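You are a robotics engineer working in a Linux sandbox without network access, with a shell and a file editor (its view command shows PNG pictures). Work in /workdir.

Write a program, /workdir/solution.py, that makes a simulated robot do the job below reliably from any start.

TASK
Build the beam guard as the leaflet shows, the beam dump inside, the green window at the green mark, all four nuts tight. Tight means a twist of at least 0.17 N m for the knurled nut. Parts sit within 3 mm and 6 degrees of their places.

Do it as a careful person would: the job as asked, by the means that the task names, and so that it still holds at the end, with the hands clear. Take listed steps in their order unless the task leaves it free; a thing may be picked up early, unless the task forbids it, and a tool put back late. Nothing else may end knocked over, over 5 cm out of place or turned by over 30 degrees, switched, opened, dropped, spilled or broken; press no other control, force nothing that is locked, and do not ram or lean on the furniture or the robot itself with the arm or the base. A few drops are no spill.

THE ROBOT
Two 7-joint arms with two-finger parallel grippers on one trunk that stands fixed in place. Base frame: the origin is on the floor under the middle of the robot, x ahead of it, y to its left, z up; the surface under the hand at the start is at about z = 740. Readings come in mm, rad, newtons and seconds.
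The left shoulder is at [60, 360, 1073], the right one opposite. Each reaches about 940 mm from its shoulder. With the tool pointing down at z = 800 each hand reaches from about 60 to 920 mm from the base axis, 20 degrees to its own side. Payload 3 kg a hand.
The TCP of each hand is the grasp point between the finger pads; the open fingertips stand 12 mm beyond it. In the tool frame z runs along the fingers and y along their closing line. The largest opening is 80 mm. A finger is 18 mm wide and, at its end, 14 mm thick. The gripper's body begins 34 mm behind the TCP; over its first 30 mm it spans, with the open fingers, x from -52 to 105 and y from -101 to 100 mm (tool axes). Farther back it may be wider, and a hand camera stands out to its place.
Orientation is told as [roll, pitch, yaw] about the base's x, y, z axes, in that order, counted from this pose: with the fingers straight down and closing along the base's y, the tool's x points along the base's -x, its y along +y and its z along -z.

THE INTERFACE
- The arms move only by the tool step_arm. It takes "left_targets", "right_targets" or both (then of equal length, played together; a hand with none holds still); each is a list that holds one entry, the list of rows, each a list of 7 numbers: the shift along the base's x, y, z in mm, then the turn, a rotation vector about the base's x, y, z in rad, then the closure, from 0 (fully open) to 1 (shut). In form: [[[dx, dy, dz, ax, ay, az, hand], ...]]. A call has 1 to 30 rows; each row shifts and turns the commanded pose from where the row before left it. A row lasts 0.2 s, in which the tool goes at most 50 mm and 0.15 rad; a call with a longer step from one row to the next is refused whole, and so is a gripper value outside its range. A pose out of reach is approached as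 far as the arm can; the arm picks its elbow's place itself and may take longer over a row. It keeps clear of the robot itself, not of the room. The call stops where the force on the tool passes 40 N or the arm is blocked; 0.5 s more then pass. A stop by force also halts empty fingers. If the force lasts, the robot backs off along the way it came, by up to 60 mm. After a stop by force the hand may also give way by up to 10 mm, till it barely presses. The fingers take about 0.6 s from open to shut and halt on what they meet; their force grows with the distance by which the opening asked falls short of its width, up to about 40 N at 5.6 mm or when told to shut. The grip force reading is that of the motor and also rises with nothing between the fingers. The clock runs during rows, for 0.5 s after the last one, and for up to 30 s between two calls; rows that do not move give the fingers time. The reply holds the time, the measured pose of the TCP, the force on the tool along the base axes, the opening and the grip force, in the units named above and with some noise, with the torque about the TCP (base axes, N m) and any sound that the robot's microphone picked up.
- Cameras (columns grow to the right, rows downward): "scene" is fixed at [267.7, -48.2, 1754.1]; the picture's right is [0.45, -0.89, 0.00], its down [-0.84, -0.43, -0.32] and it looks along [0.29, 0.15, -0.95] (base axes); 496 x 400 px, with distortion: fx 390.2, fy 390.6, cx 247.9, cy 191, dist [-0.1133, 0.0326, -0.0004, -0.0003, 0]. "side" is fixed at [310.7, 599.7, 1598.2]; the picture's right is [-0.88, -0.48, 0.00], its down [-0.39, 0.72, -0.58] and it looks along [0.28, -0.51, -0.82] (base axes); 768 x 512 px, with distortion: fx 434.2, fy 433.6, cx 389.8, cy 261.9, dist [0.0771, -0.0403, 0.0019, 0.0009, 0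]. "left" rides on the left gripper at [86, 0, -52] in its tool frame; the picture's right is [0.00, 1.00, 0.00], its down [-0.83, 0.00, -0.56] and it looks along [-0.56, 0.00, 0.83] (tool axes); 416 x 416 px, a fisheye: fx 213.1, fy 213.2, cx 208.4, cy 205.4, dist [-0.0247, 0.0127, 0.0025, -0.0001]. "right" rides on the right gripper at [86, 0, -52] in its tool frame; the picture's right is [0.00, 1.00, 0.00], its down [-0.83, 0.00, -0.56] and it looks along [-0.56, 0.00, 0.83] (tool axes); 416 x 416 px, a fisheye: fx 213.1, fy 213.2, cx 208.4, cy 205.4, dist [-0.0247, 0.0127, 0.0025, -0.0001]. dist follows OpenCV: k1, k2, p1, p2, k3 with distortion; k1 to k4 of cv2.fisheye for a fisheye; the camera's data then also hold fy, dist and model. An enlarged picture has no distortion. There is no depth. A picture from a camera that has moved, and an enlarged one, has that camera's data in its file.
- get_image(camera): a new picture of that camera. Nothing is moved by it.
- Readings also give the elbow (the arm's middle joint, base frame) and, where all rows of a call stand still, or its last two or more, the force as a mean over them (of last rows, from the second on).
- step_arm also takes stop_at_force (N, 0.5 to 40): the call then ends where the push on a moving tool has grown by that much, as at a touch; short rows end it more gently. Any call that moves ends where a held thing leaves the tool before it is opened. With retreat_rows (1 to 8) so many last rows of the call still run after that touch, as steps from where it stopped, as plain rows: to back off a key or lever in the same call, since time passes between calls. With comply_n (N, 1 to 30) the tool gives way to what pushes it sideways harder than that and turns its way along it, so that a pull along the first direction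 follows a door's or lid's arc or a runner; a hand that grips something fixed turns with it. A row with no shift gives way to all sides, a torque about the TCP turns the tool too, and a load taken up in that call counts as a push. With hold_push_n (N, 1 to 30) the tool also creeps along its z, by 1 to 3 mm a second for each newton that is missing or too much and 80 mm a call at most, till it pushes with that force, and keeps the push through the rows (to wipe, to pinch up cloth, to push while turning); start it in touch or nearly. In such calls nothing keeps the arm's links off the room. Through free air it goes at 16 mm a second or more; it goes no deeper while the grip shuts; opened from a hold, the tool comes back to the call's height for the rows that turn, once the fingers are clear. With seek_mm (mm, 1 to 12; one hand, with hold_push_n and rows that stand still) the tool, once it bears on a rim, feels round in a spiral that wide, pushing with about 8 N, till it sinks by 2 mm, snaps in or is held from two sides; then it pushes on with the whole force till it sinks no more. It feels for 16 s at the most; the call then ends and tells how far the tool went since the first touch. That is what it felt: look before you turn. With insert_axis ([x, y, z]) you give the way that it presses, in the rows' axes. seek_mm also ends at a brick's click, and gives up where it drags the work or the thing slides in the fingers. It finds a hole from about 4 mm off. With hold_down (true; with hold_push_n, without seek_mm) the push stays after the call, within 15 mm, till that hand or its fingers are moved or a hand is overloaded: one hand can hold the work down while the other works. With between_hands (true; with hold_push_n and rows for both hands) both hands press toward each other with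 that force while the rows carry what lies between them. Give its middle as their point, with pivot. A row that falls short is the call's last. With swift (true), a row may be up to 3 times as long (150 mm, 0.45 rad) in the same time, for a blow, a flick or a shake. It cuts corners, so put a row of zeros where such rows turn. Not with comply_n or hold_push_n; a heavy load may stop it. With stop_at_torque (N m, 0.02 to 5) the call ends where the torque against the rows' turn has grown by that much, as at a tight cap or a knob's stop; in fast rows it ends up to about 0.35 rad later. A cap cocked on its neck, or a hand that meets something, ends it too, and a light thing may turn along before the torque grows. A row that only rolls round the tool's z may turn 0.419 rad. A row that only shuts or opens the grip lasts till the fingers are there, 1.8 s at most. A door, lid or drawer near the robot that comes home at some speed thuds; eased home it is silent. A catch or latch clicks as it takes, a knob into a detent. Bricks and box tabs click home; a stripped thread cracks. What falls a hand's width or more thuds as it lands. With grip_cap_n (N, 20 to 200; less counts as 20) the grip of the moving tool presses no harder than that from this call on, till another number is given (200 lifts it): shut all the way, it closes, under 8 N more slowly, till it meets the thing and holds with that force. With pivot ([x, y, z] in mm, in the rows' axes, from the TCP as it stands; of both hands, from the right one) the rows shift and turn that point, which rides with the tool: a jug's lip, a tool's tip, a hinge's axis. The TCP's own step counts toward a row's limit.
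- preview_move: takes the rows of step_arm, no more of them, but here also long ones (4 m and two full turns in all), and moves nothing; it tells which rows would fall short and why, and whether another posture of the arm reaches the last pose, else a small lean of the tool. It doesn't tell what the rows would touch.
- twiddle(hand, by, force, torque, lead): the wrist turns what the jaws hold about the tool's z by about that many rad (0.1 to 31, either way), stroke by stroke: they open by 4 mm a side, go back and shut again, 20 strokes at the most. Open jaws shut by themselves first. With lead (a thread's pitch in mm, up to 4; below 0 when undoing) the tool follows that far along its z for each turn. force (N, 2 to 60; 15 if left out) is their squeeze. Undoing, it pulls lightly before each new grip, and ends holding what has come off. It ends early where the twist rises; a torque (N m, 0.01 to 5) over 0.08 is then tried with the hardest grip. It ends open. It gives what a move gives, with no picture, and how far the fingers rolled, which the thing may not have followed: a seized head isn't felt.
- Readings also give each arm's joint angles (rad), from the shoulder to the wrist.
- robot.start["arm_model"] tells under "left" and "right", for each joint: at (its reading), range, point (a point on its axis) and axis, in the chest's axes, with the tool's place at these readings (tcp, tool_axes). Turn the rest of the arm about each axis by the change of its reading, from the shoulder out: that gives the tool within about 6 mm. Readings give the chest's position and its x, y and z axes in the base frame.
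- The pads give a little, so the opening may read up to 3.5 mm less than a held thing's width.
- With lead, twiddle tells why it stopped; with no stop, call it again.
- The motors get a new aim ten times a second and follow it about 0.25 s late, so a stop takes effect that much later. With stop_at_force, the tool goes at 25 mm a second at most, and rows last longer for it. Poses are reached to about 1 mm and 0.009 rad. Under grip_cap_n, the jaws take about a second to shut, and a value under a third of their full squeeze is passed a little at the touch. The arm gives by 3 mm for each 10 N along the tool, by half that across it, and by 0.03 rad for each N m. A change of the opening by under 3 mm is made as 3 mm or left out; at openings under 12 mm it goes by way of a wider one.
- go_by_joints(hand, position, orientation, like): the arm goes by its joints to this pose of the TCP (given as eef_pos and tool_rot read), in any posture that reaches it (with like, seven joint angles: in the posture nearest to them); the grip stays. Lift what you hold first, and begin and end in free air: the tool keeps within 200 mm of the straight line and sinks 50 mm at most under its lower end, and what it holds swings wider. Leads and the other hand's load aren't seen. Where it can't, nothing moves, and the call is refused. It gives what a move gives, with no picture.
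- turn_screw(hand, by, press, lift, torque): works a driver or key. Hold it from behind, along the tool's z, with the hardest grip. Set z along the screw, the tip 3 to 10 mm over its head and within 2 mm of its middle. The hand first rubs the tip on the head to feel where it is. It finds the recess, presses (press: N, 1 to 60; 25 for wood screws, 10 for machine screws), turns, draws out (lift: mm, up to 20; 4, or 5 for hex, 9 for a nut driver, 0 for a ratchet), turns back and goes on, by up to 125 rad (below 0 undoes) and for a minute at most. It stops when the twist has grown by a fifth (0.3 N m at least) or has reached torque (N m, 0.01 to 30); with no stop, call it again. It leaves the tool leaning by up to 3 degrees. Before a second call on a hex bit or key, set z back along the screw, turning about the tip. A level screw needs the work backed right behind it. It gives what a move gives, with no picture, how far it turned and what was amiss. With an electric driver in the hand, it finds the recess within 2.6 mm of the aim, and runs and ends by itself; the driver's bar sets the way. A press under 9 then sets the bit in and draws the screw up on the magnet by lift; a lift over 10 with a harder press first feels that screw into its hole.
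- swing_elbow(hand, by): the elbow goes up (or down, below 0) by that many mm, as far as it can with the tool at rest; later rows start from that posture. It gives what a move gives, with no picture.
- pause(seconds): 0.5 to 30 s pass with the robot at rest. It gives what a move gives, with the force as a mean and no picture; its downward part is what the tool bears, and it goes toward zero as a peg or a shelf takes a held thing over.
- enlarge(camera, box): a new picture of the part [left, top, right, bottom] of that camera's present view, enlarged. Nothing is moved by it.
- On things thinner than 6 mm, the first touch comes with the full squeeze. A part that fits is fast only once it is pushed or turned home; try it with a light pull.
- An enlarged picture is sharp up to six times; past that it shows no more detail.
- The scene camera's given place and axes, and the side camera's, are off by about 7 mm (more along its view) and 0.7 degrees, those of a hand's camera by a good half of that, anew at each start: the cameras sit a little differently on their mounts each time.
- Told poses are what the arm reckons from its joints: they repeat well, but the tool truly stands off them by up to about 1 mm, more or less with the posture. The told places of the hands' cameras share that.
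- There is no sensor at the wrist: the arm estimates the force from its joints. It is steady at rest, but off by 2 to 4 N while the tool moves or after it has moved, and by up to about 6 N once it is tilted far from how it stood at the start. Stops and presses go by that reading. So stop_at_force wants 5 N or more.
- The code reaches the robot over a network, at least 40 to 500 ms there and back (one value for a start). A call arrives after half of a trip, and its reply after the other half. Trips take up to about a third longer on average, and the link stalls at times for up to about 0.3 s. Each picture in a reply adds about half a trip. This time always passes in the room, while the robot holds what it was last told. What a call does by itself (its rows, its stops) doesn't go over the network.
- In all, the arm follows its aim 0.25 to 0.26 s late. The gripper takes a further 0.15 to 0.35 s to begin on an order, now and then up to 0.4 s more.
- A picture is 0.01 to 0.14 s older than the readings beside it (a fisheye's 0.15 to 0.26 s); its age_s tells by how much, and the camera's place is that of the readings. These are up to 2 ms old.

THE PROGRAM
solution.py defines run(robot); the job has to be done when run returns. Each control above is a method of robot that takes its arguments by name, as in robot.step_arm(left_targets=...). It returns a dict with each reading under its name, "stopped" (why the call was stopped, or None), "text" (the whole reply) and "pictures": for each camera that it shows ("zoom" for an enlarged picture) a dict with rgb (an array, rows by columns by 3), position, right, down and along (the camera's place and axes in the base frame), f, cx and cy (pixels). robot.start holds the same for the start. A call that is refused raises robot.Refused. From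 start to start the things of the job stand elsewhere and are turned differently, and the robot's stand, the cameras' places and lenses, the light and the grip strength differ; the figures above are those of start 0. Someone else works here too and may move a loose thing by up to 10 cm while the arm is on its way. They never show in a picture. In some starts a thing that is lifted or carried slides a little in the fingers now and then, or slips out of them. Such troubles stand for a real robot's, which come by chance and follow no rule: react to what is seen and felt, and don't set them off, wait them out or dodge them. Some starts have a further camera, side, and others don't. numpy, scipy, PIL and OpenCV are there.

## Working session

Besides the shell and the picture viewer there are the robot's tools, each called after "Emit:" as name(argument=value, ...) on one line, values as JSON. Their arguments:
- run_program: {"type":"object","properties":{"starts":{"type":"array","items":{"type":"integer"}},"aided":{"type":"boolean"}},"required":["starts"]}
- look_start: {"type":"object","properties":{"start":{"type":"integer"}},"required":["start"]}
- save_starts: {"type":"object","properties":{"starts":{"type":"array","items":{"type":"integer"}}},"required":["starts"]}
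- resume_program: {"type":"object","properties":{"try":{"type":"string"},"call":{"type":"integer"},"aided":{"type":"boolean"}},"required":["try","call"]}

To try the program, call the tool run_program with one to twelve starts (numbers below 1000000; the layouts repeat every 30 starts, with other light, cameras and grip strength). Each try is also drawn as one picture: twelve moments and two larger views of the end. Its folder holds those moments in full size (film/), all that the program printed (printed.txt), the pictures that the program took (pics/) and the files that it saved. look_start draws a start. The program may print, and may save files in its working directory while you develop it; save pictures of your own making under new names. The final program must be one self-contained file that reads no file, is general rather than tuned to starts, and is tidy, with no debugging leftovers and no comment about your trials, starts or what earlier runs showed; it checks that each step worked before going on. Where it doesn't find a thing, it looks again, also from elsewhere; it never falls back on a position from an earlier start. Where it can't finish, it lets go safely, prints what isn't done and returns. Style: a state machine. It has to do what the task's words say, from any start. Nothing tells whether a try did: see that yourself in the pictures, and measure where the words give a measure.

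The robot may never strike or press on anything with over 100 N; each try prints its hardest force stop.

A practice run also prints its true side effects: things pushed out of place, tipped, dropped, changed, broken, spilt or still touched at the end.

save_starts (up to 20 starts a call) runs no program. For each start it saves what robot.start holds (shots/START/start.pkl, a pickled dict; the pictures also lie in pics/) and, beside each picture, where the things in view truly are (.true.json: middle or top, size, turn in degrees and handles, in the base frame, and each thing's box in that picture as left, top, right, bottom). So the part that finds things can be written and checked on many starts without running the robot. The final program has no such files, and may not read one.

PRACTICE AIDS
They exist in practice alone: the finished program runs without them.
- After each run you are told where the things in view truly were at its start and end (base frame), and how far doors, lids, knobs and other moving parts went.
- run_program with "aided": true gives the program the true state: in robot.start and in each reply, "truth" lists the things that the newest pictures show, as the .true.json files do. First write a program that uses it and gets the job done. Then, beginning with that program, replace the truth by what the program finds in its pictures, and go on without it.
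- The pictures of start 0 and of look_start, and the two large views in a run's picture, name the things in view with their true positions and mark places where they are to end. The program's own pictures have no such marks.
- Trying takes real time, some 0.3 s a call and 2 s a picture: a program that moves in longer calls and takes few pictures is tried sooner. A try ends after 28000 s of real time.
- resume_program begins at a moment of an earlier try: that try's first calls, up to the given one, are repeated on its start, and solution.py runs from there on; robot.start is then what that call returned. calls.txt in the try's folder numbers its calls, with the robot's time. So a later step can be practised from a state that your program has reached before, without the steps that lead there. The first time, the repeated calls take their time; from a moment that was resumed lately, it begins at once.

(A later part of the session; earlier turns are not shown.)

```bash
cd /workdir; cp -r src src_047; sh mk.sh; awk 'length>128' solution.py; python3 dev/unused.py; wc -l solution.py; grep -nE "open\(|pickle|truth|MODE|imwrite|\.save|start [0-9]" solution.py; cat src/e_bench.py src/f_plan.py
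```

```text
once: ['set_down', 'check', 'search', 'tighten', 'drag', 'pick']
leaflet_shape {'eye'}
1756 solution.py
# ---------------------------------------------------------------- what is where

AREA = (220, -600, 960, 520)
MAP_CELL = 4.0
ROUGH, COARSE, FINE = (6, 4, 2.5, 1.5), (8, 5, 3, 2, 1.2), (3, 2, 1.2, 0.8, 0.5)    # how far the rounds of a fit look for edges


def solids_of(things):
    return [solid for thing in things for solid in thing.solids()]


def spread_of(kind, shift, height, lean, turn):
    return shift, shift, height, lean, lean, turn if kind.period else 0


def bench_colour(view):
    points = level_grid((330, -450, 750, 450), TABLE, 10)
    colours = view.sample(points)[view.shows(points)]
    return np.median(colours[colours @ LIGHT >= np.median(colours @ LIGHT)], 0)


def distinct(found, distance):
    """The poses with the best support among those that lie close together."""
    kept = []
    for pose, support in sorted(found, key=lambda pair: -pair[1]):
        if all(apart(pose, other) > distance for other, _ in kept):
            kept.append((pose, support))
    return kept


def has_colour(view, kind, pose, bench):
    if kind.patch is None:
        return True
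    colour = np.median(view.sample(apply(pose, kind.patch[None]))[0], 0) - bench
    if kind is NUT:
        return colour @ DARK > 0.5 and 0 < colour @ BLUE < 0.3 and abs(colour @ GREEN) < 0.15
    return colour @ kind.paint > max(0.2, *(colour @ tone - 0.01 for tone in (RED, GREEN, BLUE)))


def measure(views, kind, guess, reaches, solids):
    """Fits a loose part, which may lie anyhow. Of poses that fit about as well, one wins that explains more edges, is
    level, lies as was guessed and rests on the bench."""
    def likeliest(found):
        def merit(pose, support):
            height = 0 if kind.rack else Thing(kind, pose).skin()[:, 2].min() - TABLE
            evidence = (support - 0.7 * best(found)[1]) * points(pose) / points(best(found)[0])
            level = (abs(pose[2, 2]) > 1 - 1e-8) * (0.12 if pose[2, 2] > 0 else 0.06)
            familiar = 0.04 * (pose[:3, 2] @ guess[:3, 2] > 0.9)
            return evidence + level + familiar + np.interp(height, (-12, -5, -1.5, 1.5, 4), (-0.4, -0.2, 0, 0, -0.13))

        return max(found, key=lambda pair: merit(*pair))

    def points(pose):
        return sum(len(kind.shape(apply(inv(pose), view.eye))) for view in views)

    def near(start, lean):
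        return fit(views, kind.shape, start, spread_of(kind, 10, 10 if lean else 5, lean, 0.1), reaches, solids)

    def turned(yaw, tilt, up=0):
        return frame(*middle + up * sight / sight[2], yaw, tilt) @ frame(*-kind.middle)

    middle = apply(guess, kind.middle)
    solids = [*solids, *(rack.moved(guess) for rack in kind.rack if tilt_of(guess) < 0.3)]
    sight, found = unit(views[0].eye - middle), [near(guess, 0.2)]
    if tilt_of(guess) < 0.3 or not kind.period:
        found += [near(turned(yaw_of(guess), 0, up), 0) for up in (0, -5, 7)]
        found += [near(turned(yaw_of(guess) + turn, 0), 0) for turn in (-0.07, 0.07) if kind.period]
    if not kind.period:
        found += [near(turned(0, np.pi, up), 0) for up in (0, -5)]
        if best(found)[1] < 0.75:
            found += [near(turned(yaw, tilt), 0.2) for tilt in (0.8, QUARTER) for yaw in np.arange(8) * np.pi / 4]
        found.append(near(likeliest(found)[0] @ kind.overturned(), 0.2))
    pose, support = likeliest(found)
    if not kind.period and tilt_of(pose) > 1e-4:
        pose = frame(*pose[:3, 3], np.arctan2(pose[1, 2], pose[0, 2]), tilt_of(pose))
    return pose, support


def likeness(view, kind, solids):
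    """For each pixel, from 0 to 1, how much it looks like this kind of part; NaN where a known thing stands."""
    colour = cv2.GaussianBlur(view.log, (0, 0), 1) - bench_colour(view).astype(np.float32)
    vivid = np.max([colour @ tone for tone in (RED, GREEN, BLUE, YELLOW)], 0)
    if kind is POST:
        slope = cv2.Sobel(colour @ LIGHT, -1, 1, 0) + 1j * cv2.Sobel(colour @ LIGHT, -1, 0, 1)
        stripes = np.abs(ndimage.gaussian_filter(slope ** 2 / (np.abs(slope) ** 2 + 0.04), 2.5))
        like = np.clip(3 * stripes, 0, 1) * np.clip((0.45 - vivid) / 0.1, 0, 1)
    elif kind is NUT:
        like = np.clip((colour @ DARK - 0.5) / 0.4, 0, 1) * (colour @ BLUE < 0.4)
    else:
        like = np.clip((colour @ kind.paint - 0.15) / 0.15, 0, 1) * (colour @ kind.paint >= vivid)
    hidden = np.zeros(like.shape, np.uint8)
    for solid in solids:
        points = apply(solid.pose, corners(np.add(solid.half, 1)))
        backdrop = solid.half[2] < 0.2 * solid.half[0] and not (kind is NUT and solid.half[0] > 80)
        if not backdrop and apply(inv(view.pose), points)[:, 2].min() > 20:
            cv2.fillConvexPoly(hidden, cv2.convexHull(view.project(points).astype(np.int32)), 1)
    return np.where(hidden, np.nan, like).astype(np.float32)


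def aloft(points, solids):
    """How far points hang over the bench, its low trays and the known things."""
    return min([points[:, 2].min() - TABLE - 25, *(solid.distance(points).min() for solid in solids)])


def plausible(views, thing, solids):
    """Whether a thing rests on the bench or on something, outside the known things and in sight."""
    skin = thing.skin()
    core, middle = thing.middle + 0.7 * (skin - thing.middle), thing.middle[None]
    sights = sum(view.shows(middle)[0] and not any(solid.hides(middle, view.eye)[0] for solid in solids) for view in views)
    buried = sum(np.mean(solid.distance(core) <= 0) for solid in solids)
    return skin[:, 2].min() > TABLE - 6 and aloft(skin, solids) < 6 and buried < 0.15 and sights > 0


def carve(views, kind, grid, solids):
    """For each point of a grid in space, from 0 to 1, how well the views agree that it belongs to this kind of part."""
    seen = []
    for view in views:
        at = view.project(grid.reshape(len(grid), -1, 3)).astype(np.float32) - 0.5
        like = cv2.remap(likeness(view, kind, solids), at, None, cv2.INTER_NEAREST, borderValue=np.nan)
        seen.append(like.reshape(grid.shape[:3]))
    count = np.sum(~np.isnan(seen), 0)
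    return np.nan_to_num(np.fmin.reduce(seen) + np.nansum(seen, 0) / np.maximum(count, 1)) / 2 * count / (count + 0.3)


def layings(hull, grid, kind, solids):
    """For each of the likeliest lumps in a carved space, the poses in which the part fills it best."""
    skin = kind.solids[0].skin(max(kind.solids[0].half) / 2.1) - kind.middle
    body, radius = skin - 2 * np.sign(skin) * (np.abs(skin) > 2), norm(skin, axis=1).max()
    size = np.clip(np.median(kind.solids[0].half), 8, 25) / MAP_CELL
    inside, around = (ndimage.gaussian_filter(hull, k * size, mode=("nearest", "nearest", "constant")) for k in (0.6, 1.5))
    lumps = inside - around
    sites = np.argwhere((lumps == ndimage.maximum_filter(lumps, 15)) & (lumps > 0.05))
    sites = sorted(sites, key=lambda site: -lumps[tuple(site)])
    sites = [site for site in sites if aloft(grid[tuple(site)][None], solids) < radius]

    rim, reach = 50, int(radius / MAP_CELL / 2) + 3
    hull = np.pad(hull, rim)
    turns = Rotation.random(2000 if kind.period else 300, random_state=0).as_rotvec()
    turned, strides = np.array([twist([0, 0, 0, *turn]) for turn in turns]), np.array(hull.strides) // hull.itemsize
    inner, outer = (np.round(points @ turned[:, :3, :3].swapaxes(1, 2) / MAP_CELL).astype(int) @ strides
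                    for points in (body, skin + 7 * unit(skin)))
    for site in sites[:6]:
        cells = site + rim + np.argwhere(np.ones((2 * reach + 1,) * 3)) - reach
        cells = cells[hull[tuple(cells.T)] > 0.4]
        if len(cells) == 0:
            continue
        cells = cells[np.random.default_rng(0).permutation(len(cells))[:600]]
        scores = np.array([hull.take(at + inner).mean(1) - 0.3 * hull.take(at + outer).mean(1) for at in cells @ strides])
        peaks, poses = scores.max(0), []
        for _ in range(16):
            i = np.argmax(peaks)
            middle = grid[0, 0, 0] + (cells[np.argmax(scores[:, i])] - rim) * MAP_CELL
            poses.append(frame(*middle) @ turned[i] @ frame(*-kind.middle))
            peaks[angle_between(turned[:, None], turned[i] @ kind.turns()).min(1) < (0.25 if kind.period else 0.6)] = -1
        yield poses


def hunt(views, kind, area, solids):
    """Finds parts that lie anyhow: carves out the space that looks like the part, lays the part into it in many ways, and
    fits those to the edges. Gives poses with their supports, the best first."""
    def settle(start):
        pose, support = fit(views, kind.shape, start, spread_of(kind, 15, 15, 0.3, 0.3), (8, 6, 4, 3, 2, 1.5), solids)
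        return pose, support * plausible(views, Thing(kind, pose), solids)

    grid = np.stack([level_grid(area, z, MAP_CELL) for z in np.arange(TABLE + 2, TABLE + 160, MAP_CELL)], 2)
    found = [best(map(settle, poses)) for poses in layings(carve(views, kind, grid, solids), grid, kind, solids)]
    found = distinct(found, 20)[:3]
    hops = [frame(*kind.middle) @ twist(sign * hop) @ frame(*-kind.middle)
            for hop in np.diag((7, 7, 12, 0.15, 0.15, 0.6)) for sign in (1, -1)]
    for i, (pose, support) in enumerate(found):
        while 0.2 < support < 0.7 and (hopped := best(settle(pose @ hop) for hop in hops))[1] > support + 0.03:
            pose, support = found[i] = hopped
    return [measure(views, kind, kind.uprightest(pose), (3, 2, 1.5), solids) for pose, support in found if support > 0.25]


class Bench:
    def __init__(self):
        self.base = None
        self.fitted = {}     # for each filled seat, its part's pose on the base
        self.loose = []
        self.leaflets = []
        self.vain = []       # things that were not there on a closer look
        self.room = None     # for each cell of the map, the distance to the nearest cell that is not bare bench

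    def guard(self, base=None, fitted=None):
        base, fitted = self.base if base is None else base, self.fitted if fitted is None else fitted
        return [Thing(BASE, base), *(Thing(seat.kind, base @ pose) for seat, pose in fitted.items())]

    def guard_without(self, seat):
        return self.guard(fitted={other: pose for other, pose in self.fitted.items() if other is not seat})

    def solids(self, without=(), guard=None):
        if guard is None:
            guard = [] if self.base is None else self.guard()
        things = [*self.leaflets, *self.loose, *guard]
        wall = [upright(leaflet.pose[0, 3] + 250, 0, TABLE, 1500, 100, 1000) for leaflet in self.leaflets]
        return wall + solids_of(thing for thing in things if thing not in without)

    def lacking(self, kind):
        empty = sum(seat.kind is kind and seat not in self.fitted for seat in SEATS)
        return empty - sum(thing.kind is kind for thing in self.loose)

    def doubts(self, kind, pose):
        return sum(thing.kind is kind and apart(thing.pose, pose) < 20 for thing in self.vain)

    def taken(self, pose):
        return any(norm((thing.pose - pose)[:3, 3]) < 11 for thing in [*self.loose, *self.guard()])

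    def room_at(self, points):
        cells = np.round((points[..., :2] - AREA[:2]) / MAP_CELL).astype(int)
        return self.room[tuple(np.clip(cells, 0, np.array(self.room.shape) - 1).T)]

    def find_leaflets(self, views):
        face = [(96.5 * (t - 1), y, 265 * t) for t in np.linspace(0.02, 0.4, 8) for y in np.linspace(-200, 200, 30)]
        tones, found = [bench_colour(view) for view in views], []
        for view in views:
            for guess, _ in scan(view, moved(frame(z=TABLE), LEAFLET.outline), LEAFLET, (650, -900, 1050, 900), 12):
                if abs(yaw_of(guess)) < 0.6:
                    spread = spread_of(LEAFLET, 30, 1, 0, 0.1)
                    pose, support = fit(views, leaflet_shape, raised(guess, TABLE), spread, (30, 20, 12, 8, 5))
                    points = apply(pose, face)[None]
                    colours = np.vstack([(v.sample(points) - tone)[v.shows(points)] for v, tone in zip(views, tones)])
                    card = np.sum((colours @ BLUE > 0.08) & (colours @ LIGHT > -0.25)) / (len(colours) + 20)
                    if card > 0.5 and support > 0.25:
                        found.append((pose, support * card))
        self.leaflets = [Thing(LEAFLET, pose) for pose, _ in distinct(found, 400)]

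    def map_room(self, views):
        grid, bare = level_grid(AREA, TABLE, MAP_CELL), False
        for view in views:
            colour = view.sample(grid, 1.0) - bench_colour(view)
            plain = (np.abs(colour @ BLUE) < 0.1) & (np.abs(colour @ GREEN) < 0.07) & (colour @ LIGHT > -0.6)
            bare |= plain & view.shows(grid)
        self.room = cv2.distanceTransform(bare.astype(np.uint8), cv2.DIST_L2, 5) * MAP_CELL

    def fit_base(self, views, guess, reaches, fitted=None):
        """Fits the base, leaving out the edges that its own parts hide."""
        guess = at_height(guess, PLATE_TOP)
        parts = solids_of(self.guard(guess, fitted)[1:])
        spread = spread_of(BASE, 2 * reaches[0], 1.5, 0, 0.03 * reaches[0])
        return fit(views, roofed_shape if STEPS[-2][0] in self.fitted else base_shape, guess, spread, reaches, parts)

    def find_base(self, views):
        """Looks for the base where it was, and failing that all over the bench."""
        pose, support = (None, 0) if self.base is None else self.fit_base(views, self.base, (20, 10, 6, 4))
        if support < 0.5:
            outline = moved(frame(z=PLATE_TOP), BASE.outline)
            guesses = [guess for view in views for guess, _ in scan(view, outline, BASE, AREA, 2)]
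            found = [self.fit_base(views, guess @ turn, (10, 6, 4)) for guess in guesses for turn in QUARTERS]
            pose, support = best([(pose, support), *found])
        if support < 0.35:
            raise Setback("the base is not to be seen")
        self.base = pose

    def sightings(self, view, kind, area, count, solids):
        """The parts of one kind that a view may show standing on the bench, each with its support."""
        found, tone = [], bench_colour(view)
        for guess, _ in scan(view, moved(frame(z=kind.top), kind.outline), kind, area, count):
            guess = raised(guess, kind.top)
            middle = guess[None, :3, 3]
            hidden = any(solid.hides(middle, view.eye)[0] for solid in solids)
            if not hidden and np.abs(apply(inv(self.base), middle)[0, :2]).max() > 88 and not self.doubts(kind, guess):
                found.append(fit([view], kind.shape, guess, spread_of(kind, 10, 3, 0, 0.1), ROUGH, solids))
        return [(pose, support) for pose, support in found
                if support > kind.sure and has_colour(view, kind, pose, tone) and not self.taken(pose)]

    def find_parts(self, views):
        self.loose = []
        for kind in filter(self.lacking, PARTS):
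            wanted, solids = self.lacking(kind), self.solids()
            seen = [pair for view in views for pair in self.sightings(view, kind, AREA, 2 * wanted + 8, solids)]
            votes = [(pose, sum(support ** 2 for other, support in seen if apart(pose, other) < 18))
                     for pose, _ in distinct(seen, 20)]
            for guess, _ in distinct(votes, 20)[:wanted]:
                pose, support = measure(views, kind, guess, ROUGH, solids)
                self.loose.append(Thing(kind, pose if support > kind.sure else guess))

    def strays(self, views, kind, area, least):
        """Parts that stand or lie anyhow in the area and are not known yet, the likeliest first."""
        area, solids = np.r_[np.maximum(area[:2], AREA[:2]), np.minimum(area[2:], AREA[2:])], self.solids()
        standing = distinct([pair for view in views for pair in self.sightings(view, kind, area, 4, solids)], 20)
        found = hunt(views, kind, area, solids) + [measure(views, kind, pose, ROUGH, solids) for pose, _ in standing]
        found = [(pose, support * 0.7 ** self.doubts(kind, pose)) for pose, support in found
                 if plausible(views, Thing(kind, pose), solids) and not self.taken(pose)]
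        return [Thing(kind, pose, examined=True) for pose, support in distinct(found, 20) if support > least]


# ---------------------------------------------------------------- what to move next, and how

CLEARANCES = (3.5, 0.7)     # wanted round the hand, and enough at a pinch
LEANS = [side * lean for lean in (0.2, 0.32, 0.45, 0.7, 0.85, 1, 1.15, 1.3, 1.5, 1.8, 2.05, 2.25, 2.45, 2.6, 2.8, 2.95, 3.1)
         for side in (1, -1)]
MOST_PULL = 42              # how far the base may be drawn from its place
SPAN = 56                   # the opening with which both fingertips rest on a lying post
FINISHED = {seat: seat.pose for seat in SEATS}


@dataclass
class Errand:
    """One arm takes one thing from its origin to a target, which is a seat or a free spot on the bench."""
    thing: Thing
    arm: Arm
    grip: np.ndarray
    origin: np.ndarray
    target: np.ndarray
    strain: float
    seat: Seat = None
    place: np.ndarray = None  # the target as a pose on the base
    dragged: bool = False


def clearance(points, solids):
    """The least distance between the points and the solids, up to 30."""
    low, high, least = points.min(0), points.max(0), 30
    for solid in solids:
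        middle, extent = solid.pose[:3, 3], np.abs(solid.pose[:3, :3]) @ solid.half + least
        if (low < middle + extent).all() and (middle - extent < high).all():
            least = solid.distance(points[points[:, 2] < middle[2] + extent[2]]).min(initial=least)
    return least


def sunk(hand, gap, floor=TABLE):
    """By how much the fingers are too low over a floor, or the rest of the hand over the bench."""
    heights = hand_skin(gap) @ hand[2, :3] + hand[2, 3]
    return max(floor + 1.5 - heights.min(), TABLE + 11 - heights[:len(HAND_SKIN)].min(), 0)


def easiest(errands):
    possible = [errand for errand in errands if errand and errand.strain < np.inf]
    return min(possible, key=lambda errand: errand.strain, default=None)


class Planner:
    def __init__(self, bench, arms):
        self.bench, self.arms = bench, arms
        self.failed = []     # poses of a hand that are better not tried again
        self.margin = CLEARANCES[0]
        self.cramped = False  # a part is there, but there is no room to take it

    def strain(self, arm, hand, gap, rise, solids):
        """How awkward a pose of the hand is; infinite if it is out of reach or too close to something."""
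        slack = min(arm.slack(hand), arm.slack(backed(hand, rise))) if tilt_of(hand) < 1.15 else -1
        if slack < 0 or sunk(hand, gap) > 0.5:
            return np.inf
        skin = apply(hand, hand_skin(gap))
        free, height = clearance(skin, solids), skin[:, 2] - TABLE
        if free >= self.margin:
            free = min(free, *(clearance(apply(backed(hand, way), hand_skin(gap)), solids) for way in (20, 45)))
        if tilt_of(hand) > 0.5:
            free = min(free, *((solid.distance(arm.wrist_joint(hand)) - 66) / 4 for solid in solids))
        if free < self.margin:
            return np.inf
        clutter = sum(np.mean(self.bench.room_at(skin[height < limit]) == 0) for limit in (20, 75) if height.min() < limit)
        failures = sum(apart(hand, other) < 30 and angle_between(hand, other) < 0.4 for other in self.failed)
        return 40 / (min(slack, 150) + 10) + 20 / free + 4 * tilt_of(hand) + 2 * hand[2, 0] + 3 * clutter + 3 * failures

    def errand(self, thing, targets, leans, seat=None, hover=0):
        """The easiest way to bring the thing to one of the targets, or to at most hover over it, if there is one."""
        kind, options, solids = thing.kind, [], self.bench.solids([thing])
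        gap, origins = kind.opening, thing.pose @ kind.turns()
        rise, foot = seat.entry + 10 if seat else 40, thing.skin()[:, 2].min()
        floor = foot + 3 if foot > TABLE + 6 else TABLE
        asides = (0, 5, -5) if kind is NUT and self.margin < CLEARANCES[0] else (0,)
        for arm, grip in product(self.arms, [grip @ frame(x) for grip in kind.grips(leans, thing.tipped) for x in asides]):
            if clearance(apply(grip, hand_skin(gap)), kind.solids) < 1:
                continue
            hands = [raised(hand, min(sunk(hand, gap, floor), 7 if kind is NUT else 3)) for hand in origins @ grip]
            taking = [self.strain(arm, hand, gap, 45, solids) + 8 * abs(hand[2, 1]) for hand in hands]
            i = np.argmin(taking)
            if taking[i] < np.inf:
                grip = inv(origins[i]) @ hands[i]
                lifts = [hover if seat else min(sunk(pose @ grip, gap), hover) for pose in targets]
                placing = [self.strain(arm, raised(pose @ grip, lift), gap, rise, solids) + 6 * tilt_of(pose) + 0.2 * lift
                           for pose, lift in zip(targets, lifts)]
                j = np.argmin(placing)
                target, strain = raised(targets[j], lifts[j]), taking[i] + placing[j]
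                options.append(Errand(thing, arm, grip, origins[i], target, strain, seat, inv(self.bench.base) @ target))
        return easiest(options)

    def fitting(self, things, seats, leans=(0,), slide=0.0):
        """An errand that fills one of the seats. The part is let go with that share of its way in left to slide."""
        return easiest(self.errand(thing, self.bench.base @ raised(seat.pose, seat.thread) @ thing.kind.turns(), leans, seat,
                                   slide * seat.entry) for thing, seat in product(things, seats))

    def free_spots(self, thing, radius):
        """Bare places clear of the finished guard: the roomiest ones between the arms, and the nearest ones."""
        bench = self.bench
        spots = level_grid((330, -450, 820, 450), TABLE, 10).reshape(-1, 3)
        spots = spots[bench.room_at(spots) > radius + 20]
        solids = bench.solids([thing], bench.guard(fitted=FINISHED))
        low, high = (np.min([solid.distance(spots + (0, 0, z)) for solid in solids], 0) for z in (5, 115))
        slack = np.array([230 - np.abs(norm(spots[:, :2] - arm.shoulder[:2], axis=1) - 530) for arm in self.arms])
        room, way = np.minimum(low, 60) + np.minimum(high, 120), norm((spots - thing.middle)[:, :2], axis=1)
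        found = []
        for score, reach, count in ((room - 0.05 * way, slack.min(0), 3), (room - way, slack.max(0), 1)):
            good = [i for i in np.argsort(-score) if low[i] > radius + 25 and way[i] > 40 and reach[i] > 0][:200]
            found.append([pose for pose, _ in distinct([(frame(*spots[i]), score[i]) for i in good], 60)[:count]])
        return found

    def resting(self, thing, tips, hover):
        """An errand that takes the thing to a free spot and lets it go there, tipped either way by one of these angles."""
        kind = thing.kind
        rests = [Thing(kind, frame(yaw=yaw, pitch=tip) @ frame(*-kind.middle))
                 for yaw in np.arange(12) * np.pi / 6 for tip in np.unique(np.outer(tips, (1, -1)))]
        poses = [raised(rest.pose, 3 - rest.skin()[:, 2].min()) for rest in rests]
        for spots in filter(None, self.free_spots(thing, np.abs(rests[0].skin()[:, :2]).max())):
            targets = [spot @ pose for spot in spots for pose in poses]
            if errand := self.errand(thing, targets, (0,), None, hover) or self.errand(thing, targets, LEANS, None, hover):
                return errand
        return None

    def shifting(self, things):
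        """An errand that takes one of the things to a free spot: stood up if that can be done, else turned half of the way,
        else as it lies. A round part may be let go tipped, as it rights itself."""
        for thing in things:
            kind, overturned = thing.kind, tilt_of(thing.pose) > 2.3
            if kind.rack or (thing.shifted and not thing.tipped):
                continue
            ways = [(np.linspace(0, kind.rights, 4), 6 * kind.rights) if thing.tipped else ((0,), 0)]
            if overturned:
                ways.append(((1.3, QUARTER, 1.8), 32))
            if thing.tipped and not thing.shifted:
                ways.append(((np.pi if overturned else QUARTER,), 0))
            for tips, hover in ways:
                if errand := self.resting(thing, tips, hover):
                    return errand
        return None

    def awkward_nuts(self):
        """The loose nuts that could not be taken straight from above once the guard stands."""
        def strain(nut):
            return min(self.strain(arm, raised(nut.pose @ turn, 2.5), NUT.opening + 6, 40, solids)
                       for arm, turn in product(self.arms, NUT.turns()))

        bench = self.bench
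        solids = bench.solids(bench.loose, bench.guard(fitted=FINISHED))
        return [thing for thing in bench.loose if thing.kind is NUT and (thing.tipped or strain(thing) == np.inf)]

    def blockers(self, things):
        """The taller loose things round these, the nearest first."""
        near = [(norm(other.middle - thing.middle), other) for thing in things for other in self.bench.loose
                if other.corners()[:, 2].max() > thing.corners()[:, 2].max() + 20]
        return [other for distance, other in sorted(near, key=lambda pair: pair[0]) if distance < 135]

    def toward(self, seats):
        """An errand that uses or rights a fallen part while that is easy, fills one of the seats, or makes room for that."""
        things = [thing for thing in self.bench.loose if thing.kind is seats[0].kind]
        fallen = [thing for thing in things if thing.tipped]
        return (self.fitting(fallen, seats) or self.shifting(fallen)
                or easiest(self.dragging(thing) for thing in fallen if thing.kind is POST)
                or self.fitting(things, seats) or self.fitting(things, seats, LEANS[:2]) or self.shifting(things)
                or self.shifting(self.blockers(things)) or self.fitting(things, seats, LEANS)
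                or self.fitting(things, seats, LEANS, 0.2))

    def next_errand(self, seats):
        """Clears awkward nuts before the growing guard shuts them in, and then works toward the seats."""
        ways = product(((self.shifting, self.awkward_nuts()), (self.toward, seats)), CLEARANCES)
        for (way, subject), self.margin in ways:
            if errand := way(subject):
                break
        self.margin = CLEARANCES[0]
        return errand

    def dragging(self, post):
        """For a lying post that cannot be taken: an errand that slides and turns it under the fingertips to where it can."""
        def taking(spot):
            return min(self.strain(arm, spot @ take, POST.opening + 8, 45, solids) for arm, take in product(self.arms, takes))

        def pushing(arm, push, way):
            return max(self.strain(arm, spot @ push, SPAN, 45, solids) for spot in way)

        start = frame(*post.middle[:2], TABLE, np.arctan2(-post.pose[0, 2], post.pose[1, 2]))
        skin, solids, options = apply(inv(start), post.skin()) + (0, 0, 3), self.bench.solids([post]), []
        top, leans = skin[np.abs(skin[:, 1]) < 46, 2].max() - 3, (0, 0.3, -0.3)
        takes = [frame(0, y, 21, yaw, lean) for y, yaw, lean in product((0, 35, -35), (QUARTER, -QUARTER), leans)]
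        pushes = [frame(0, 0, top + 9 * abs(lean), yaw, lean) @ frame(z=12) for yaw, lean in product((0, np.pi), leans)]
        pushes = [(arm, push) for arm, push in product(self.arms, pushes) if pushing(arm, push, [start]) < np.inf]
        if not pushes or taking(start) < np.inf:
            return None
        moves = np.array(list(product(range(-180, 181, 15), range(-180, 181, 15), np.linspace(-1.6, 1.6, 11))))
        for effort, x, y, yaw in sorted(zip(norm(moves * (1, 1, 60), axis=1), *moves.T)):
            if len(options) >= 16:
                break
            shares = np.linspace(1, 0, int(effort / 15) + 1, endpoint=False)
            way = [frame(t * x, t * y) @ start @ frame(yaw=t * yaw) for t in shares]
            if all(clearance(apply(spot, skin), solids) > 1 for spot in way) and taking(way[0]) < np.inf:
                swept = np.vstack([apply(spot, skin) for spot in way])
                clutter = np.sum((self.bench.room_at(swept) == 0) & (post.solids()[0].distance(swept) > 15)) / len(skin)
                strain, target = taking(way[0]) + effort / 50 + 8 * clutter, way[0] @ inv(start) @ post.pose
                options += [Errand(post, arm, inv(post.pose) @ start @ push, post.pose, target, strain + more, dragged=True)
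                            for arm, push in pushes if (more := pushing(arm, push, way)) < np.inf]
        return easiest(options)

    def sweep(self, arm, nut, solids):
        """The poses of the hand along the widest arc through which it can turn a nut on its rod."""
        hand = raised(frame(*nut[:3, 3]), 2)
        poses = [hand @ frame(yaw=arm.middle_yaw(hand) + roll) for roll in np.linspace(1, -1, 21) * (arm.roll_limit - 0.05)]
        arcs = groupby(poses, lambda pose: self.strain(arm, pose, NUT.opening, 40, solids) < np.inf)
        return max([list(arc) for free, arc in arcs if free], key=len, default=[])

    def pull_needed(self, earlier):
        """How far the base has to come nearer, within MOST_PULL of where it stood: for the arms to reach its farthest rod,
        or to leave more room behind it."""
        base = self.bench.base
        hands = [frame(*apply(base, [x, y, 245])) for x, y in RODS]
        slack = min(max(arm.slack(hand @ frame(yaw=arm.middle_yaw(hand))) for arm in self.arms) for hand in hands)
        allowed = MOST_PULL - (earlier[0][0, 3] - base[0, 3] if earlier else 0)
        return min(22 - slack if slack < 8 else 20 * self.cramped, allowed) if allowed > 8 else 0

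    def in_front_of_base(self, distance):
        solids = Thing(BASE, frame(-distance) @ self.bench.base).solids()
        return [thing for thing in self.bench.loose if clearance(thing.skin(), solids) < 8]
```

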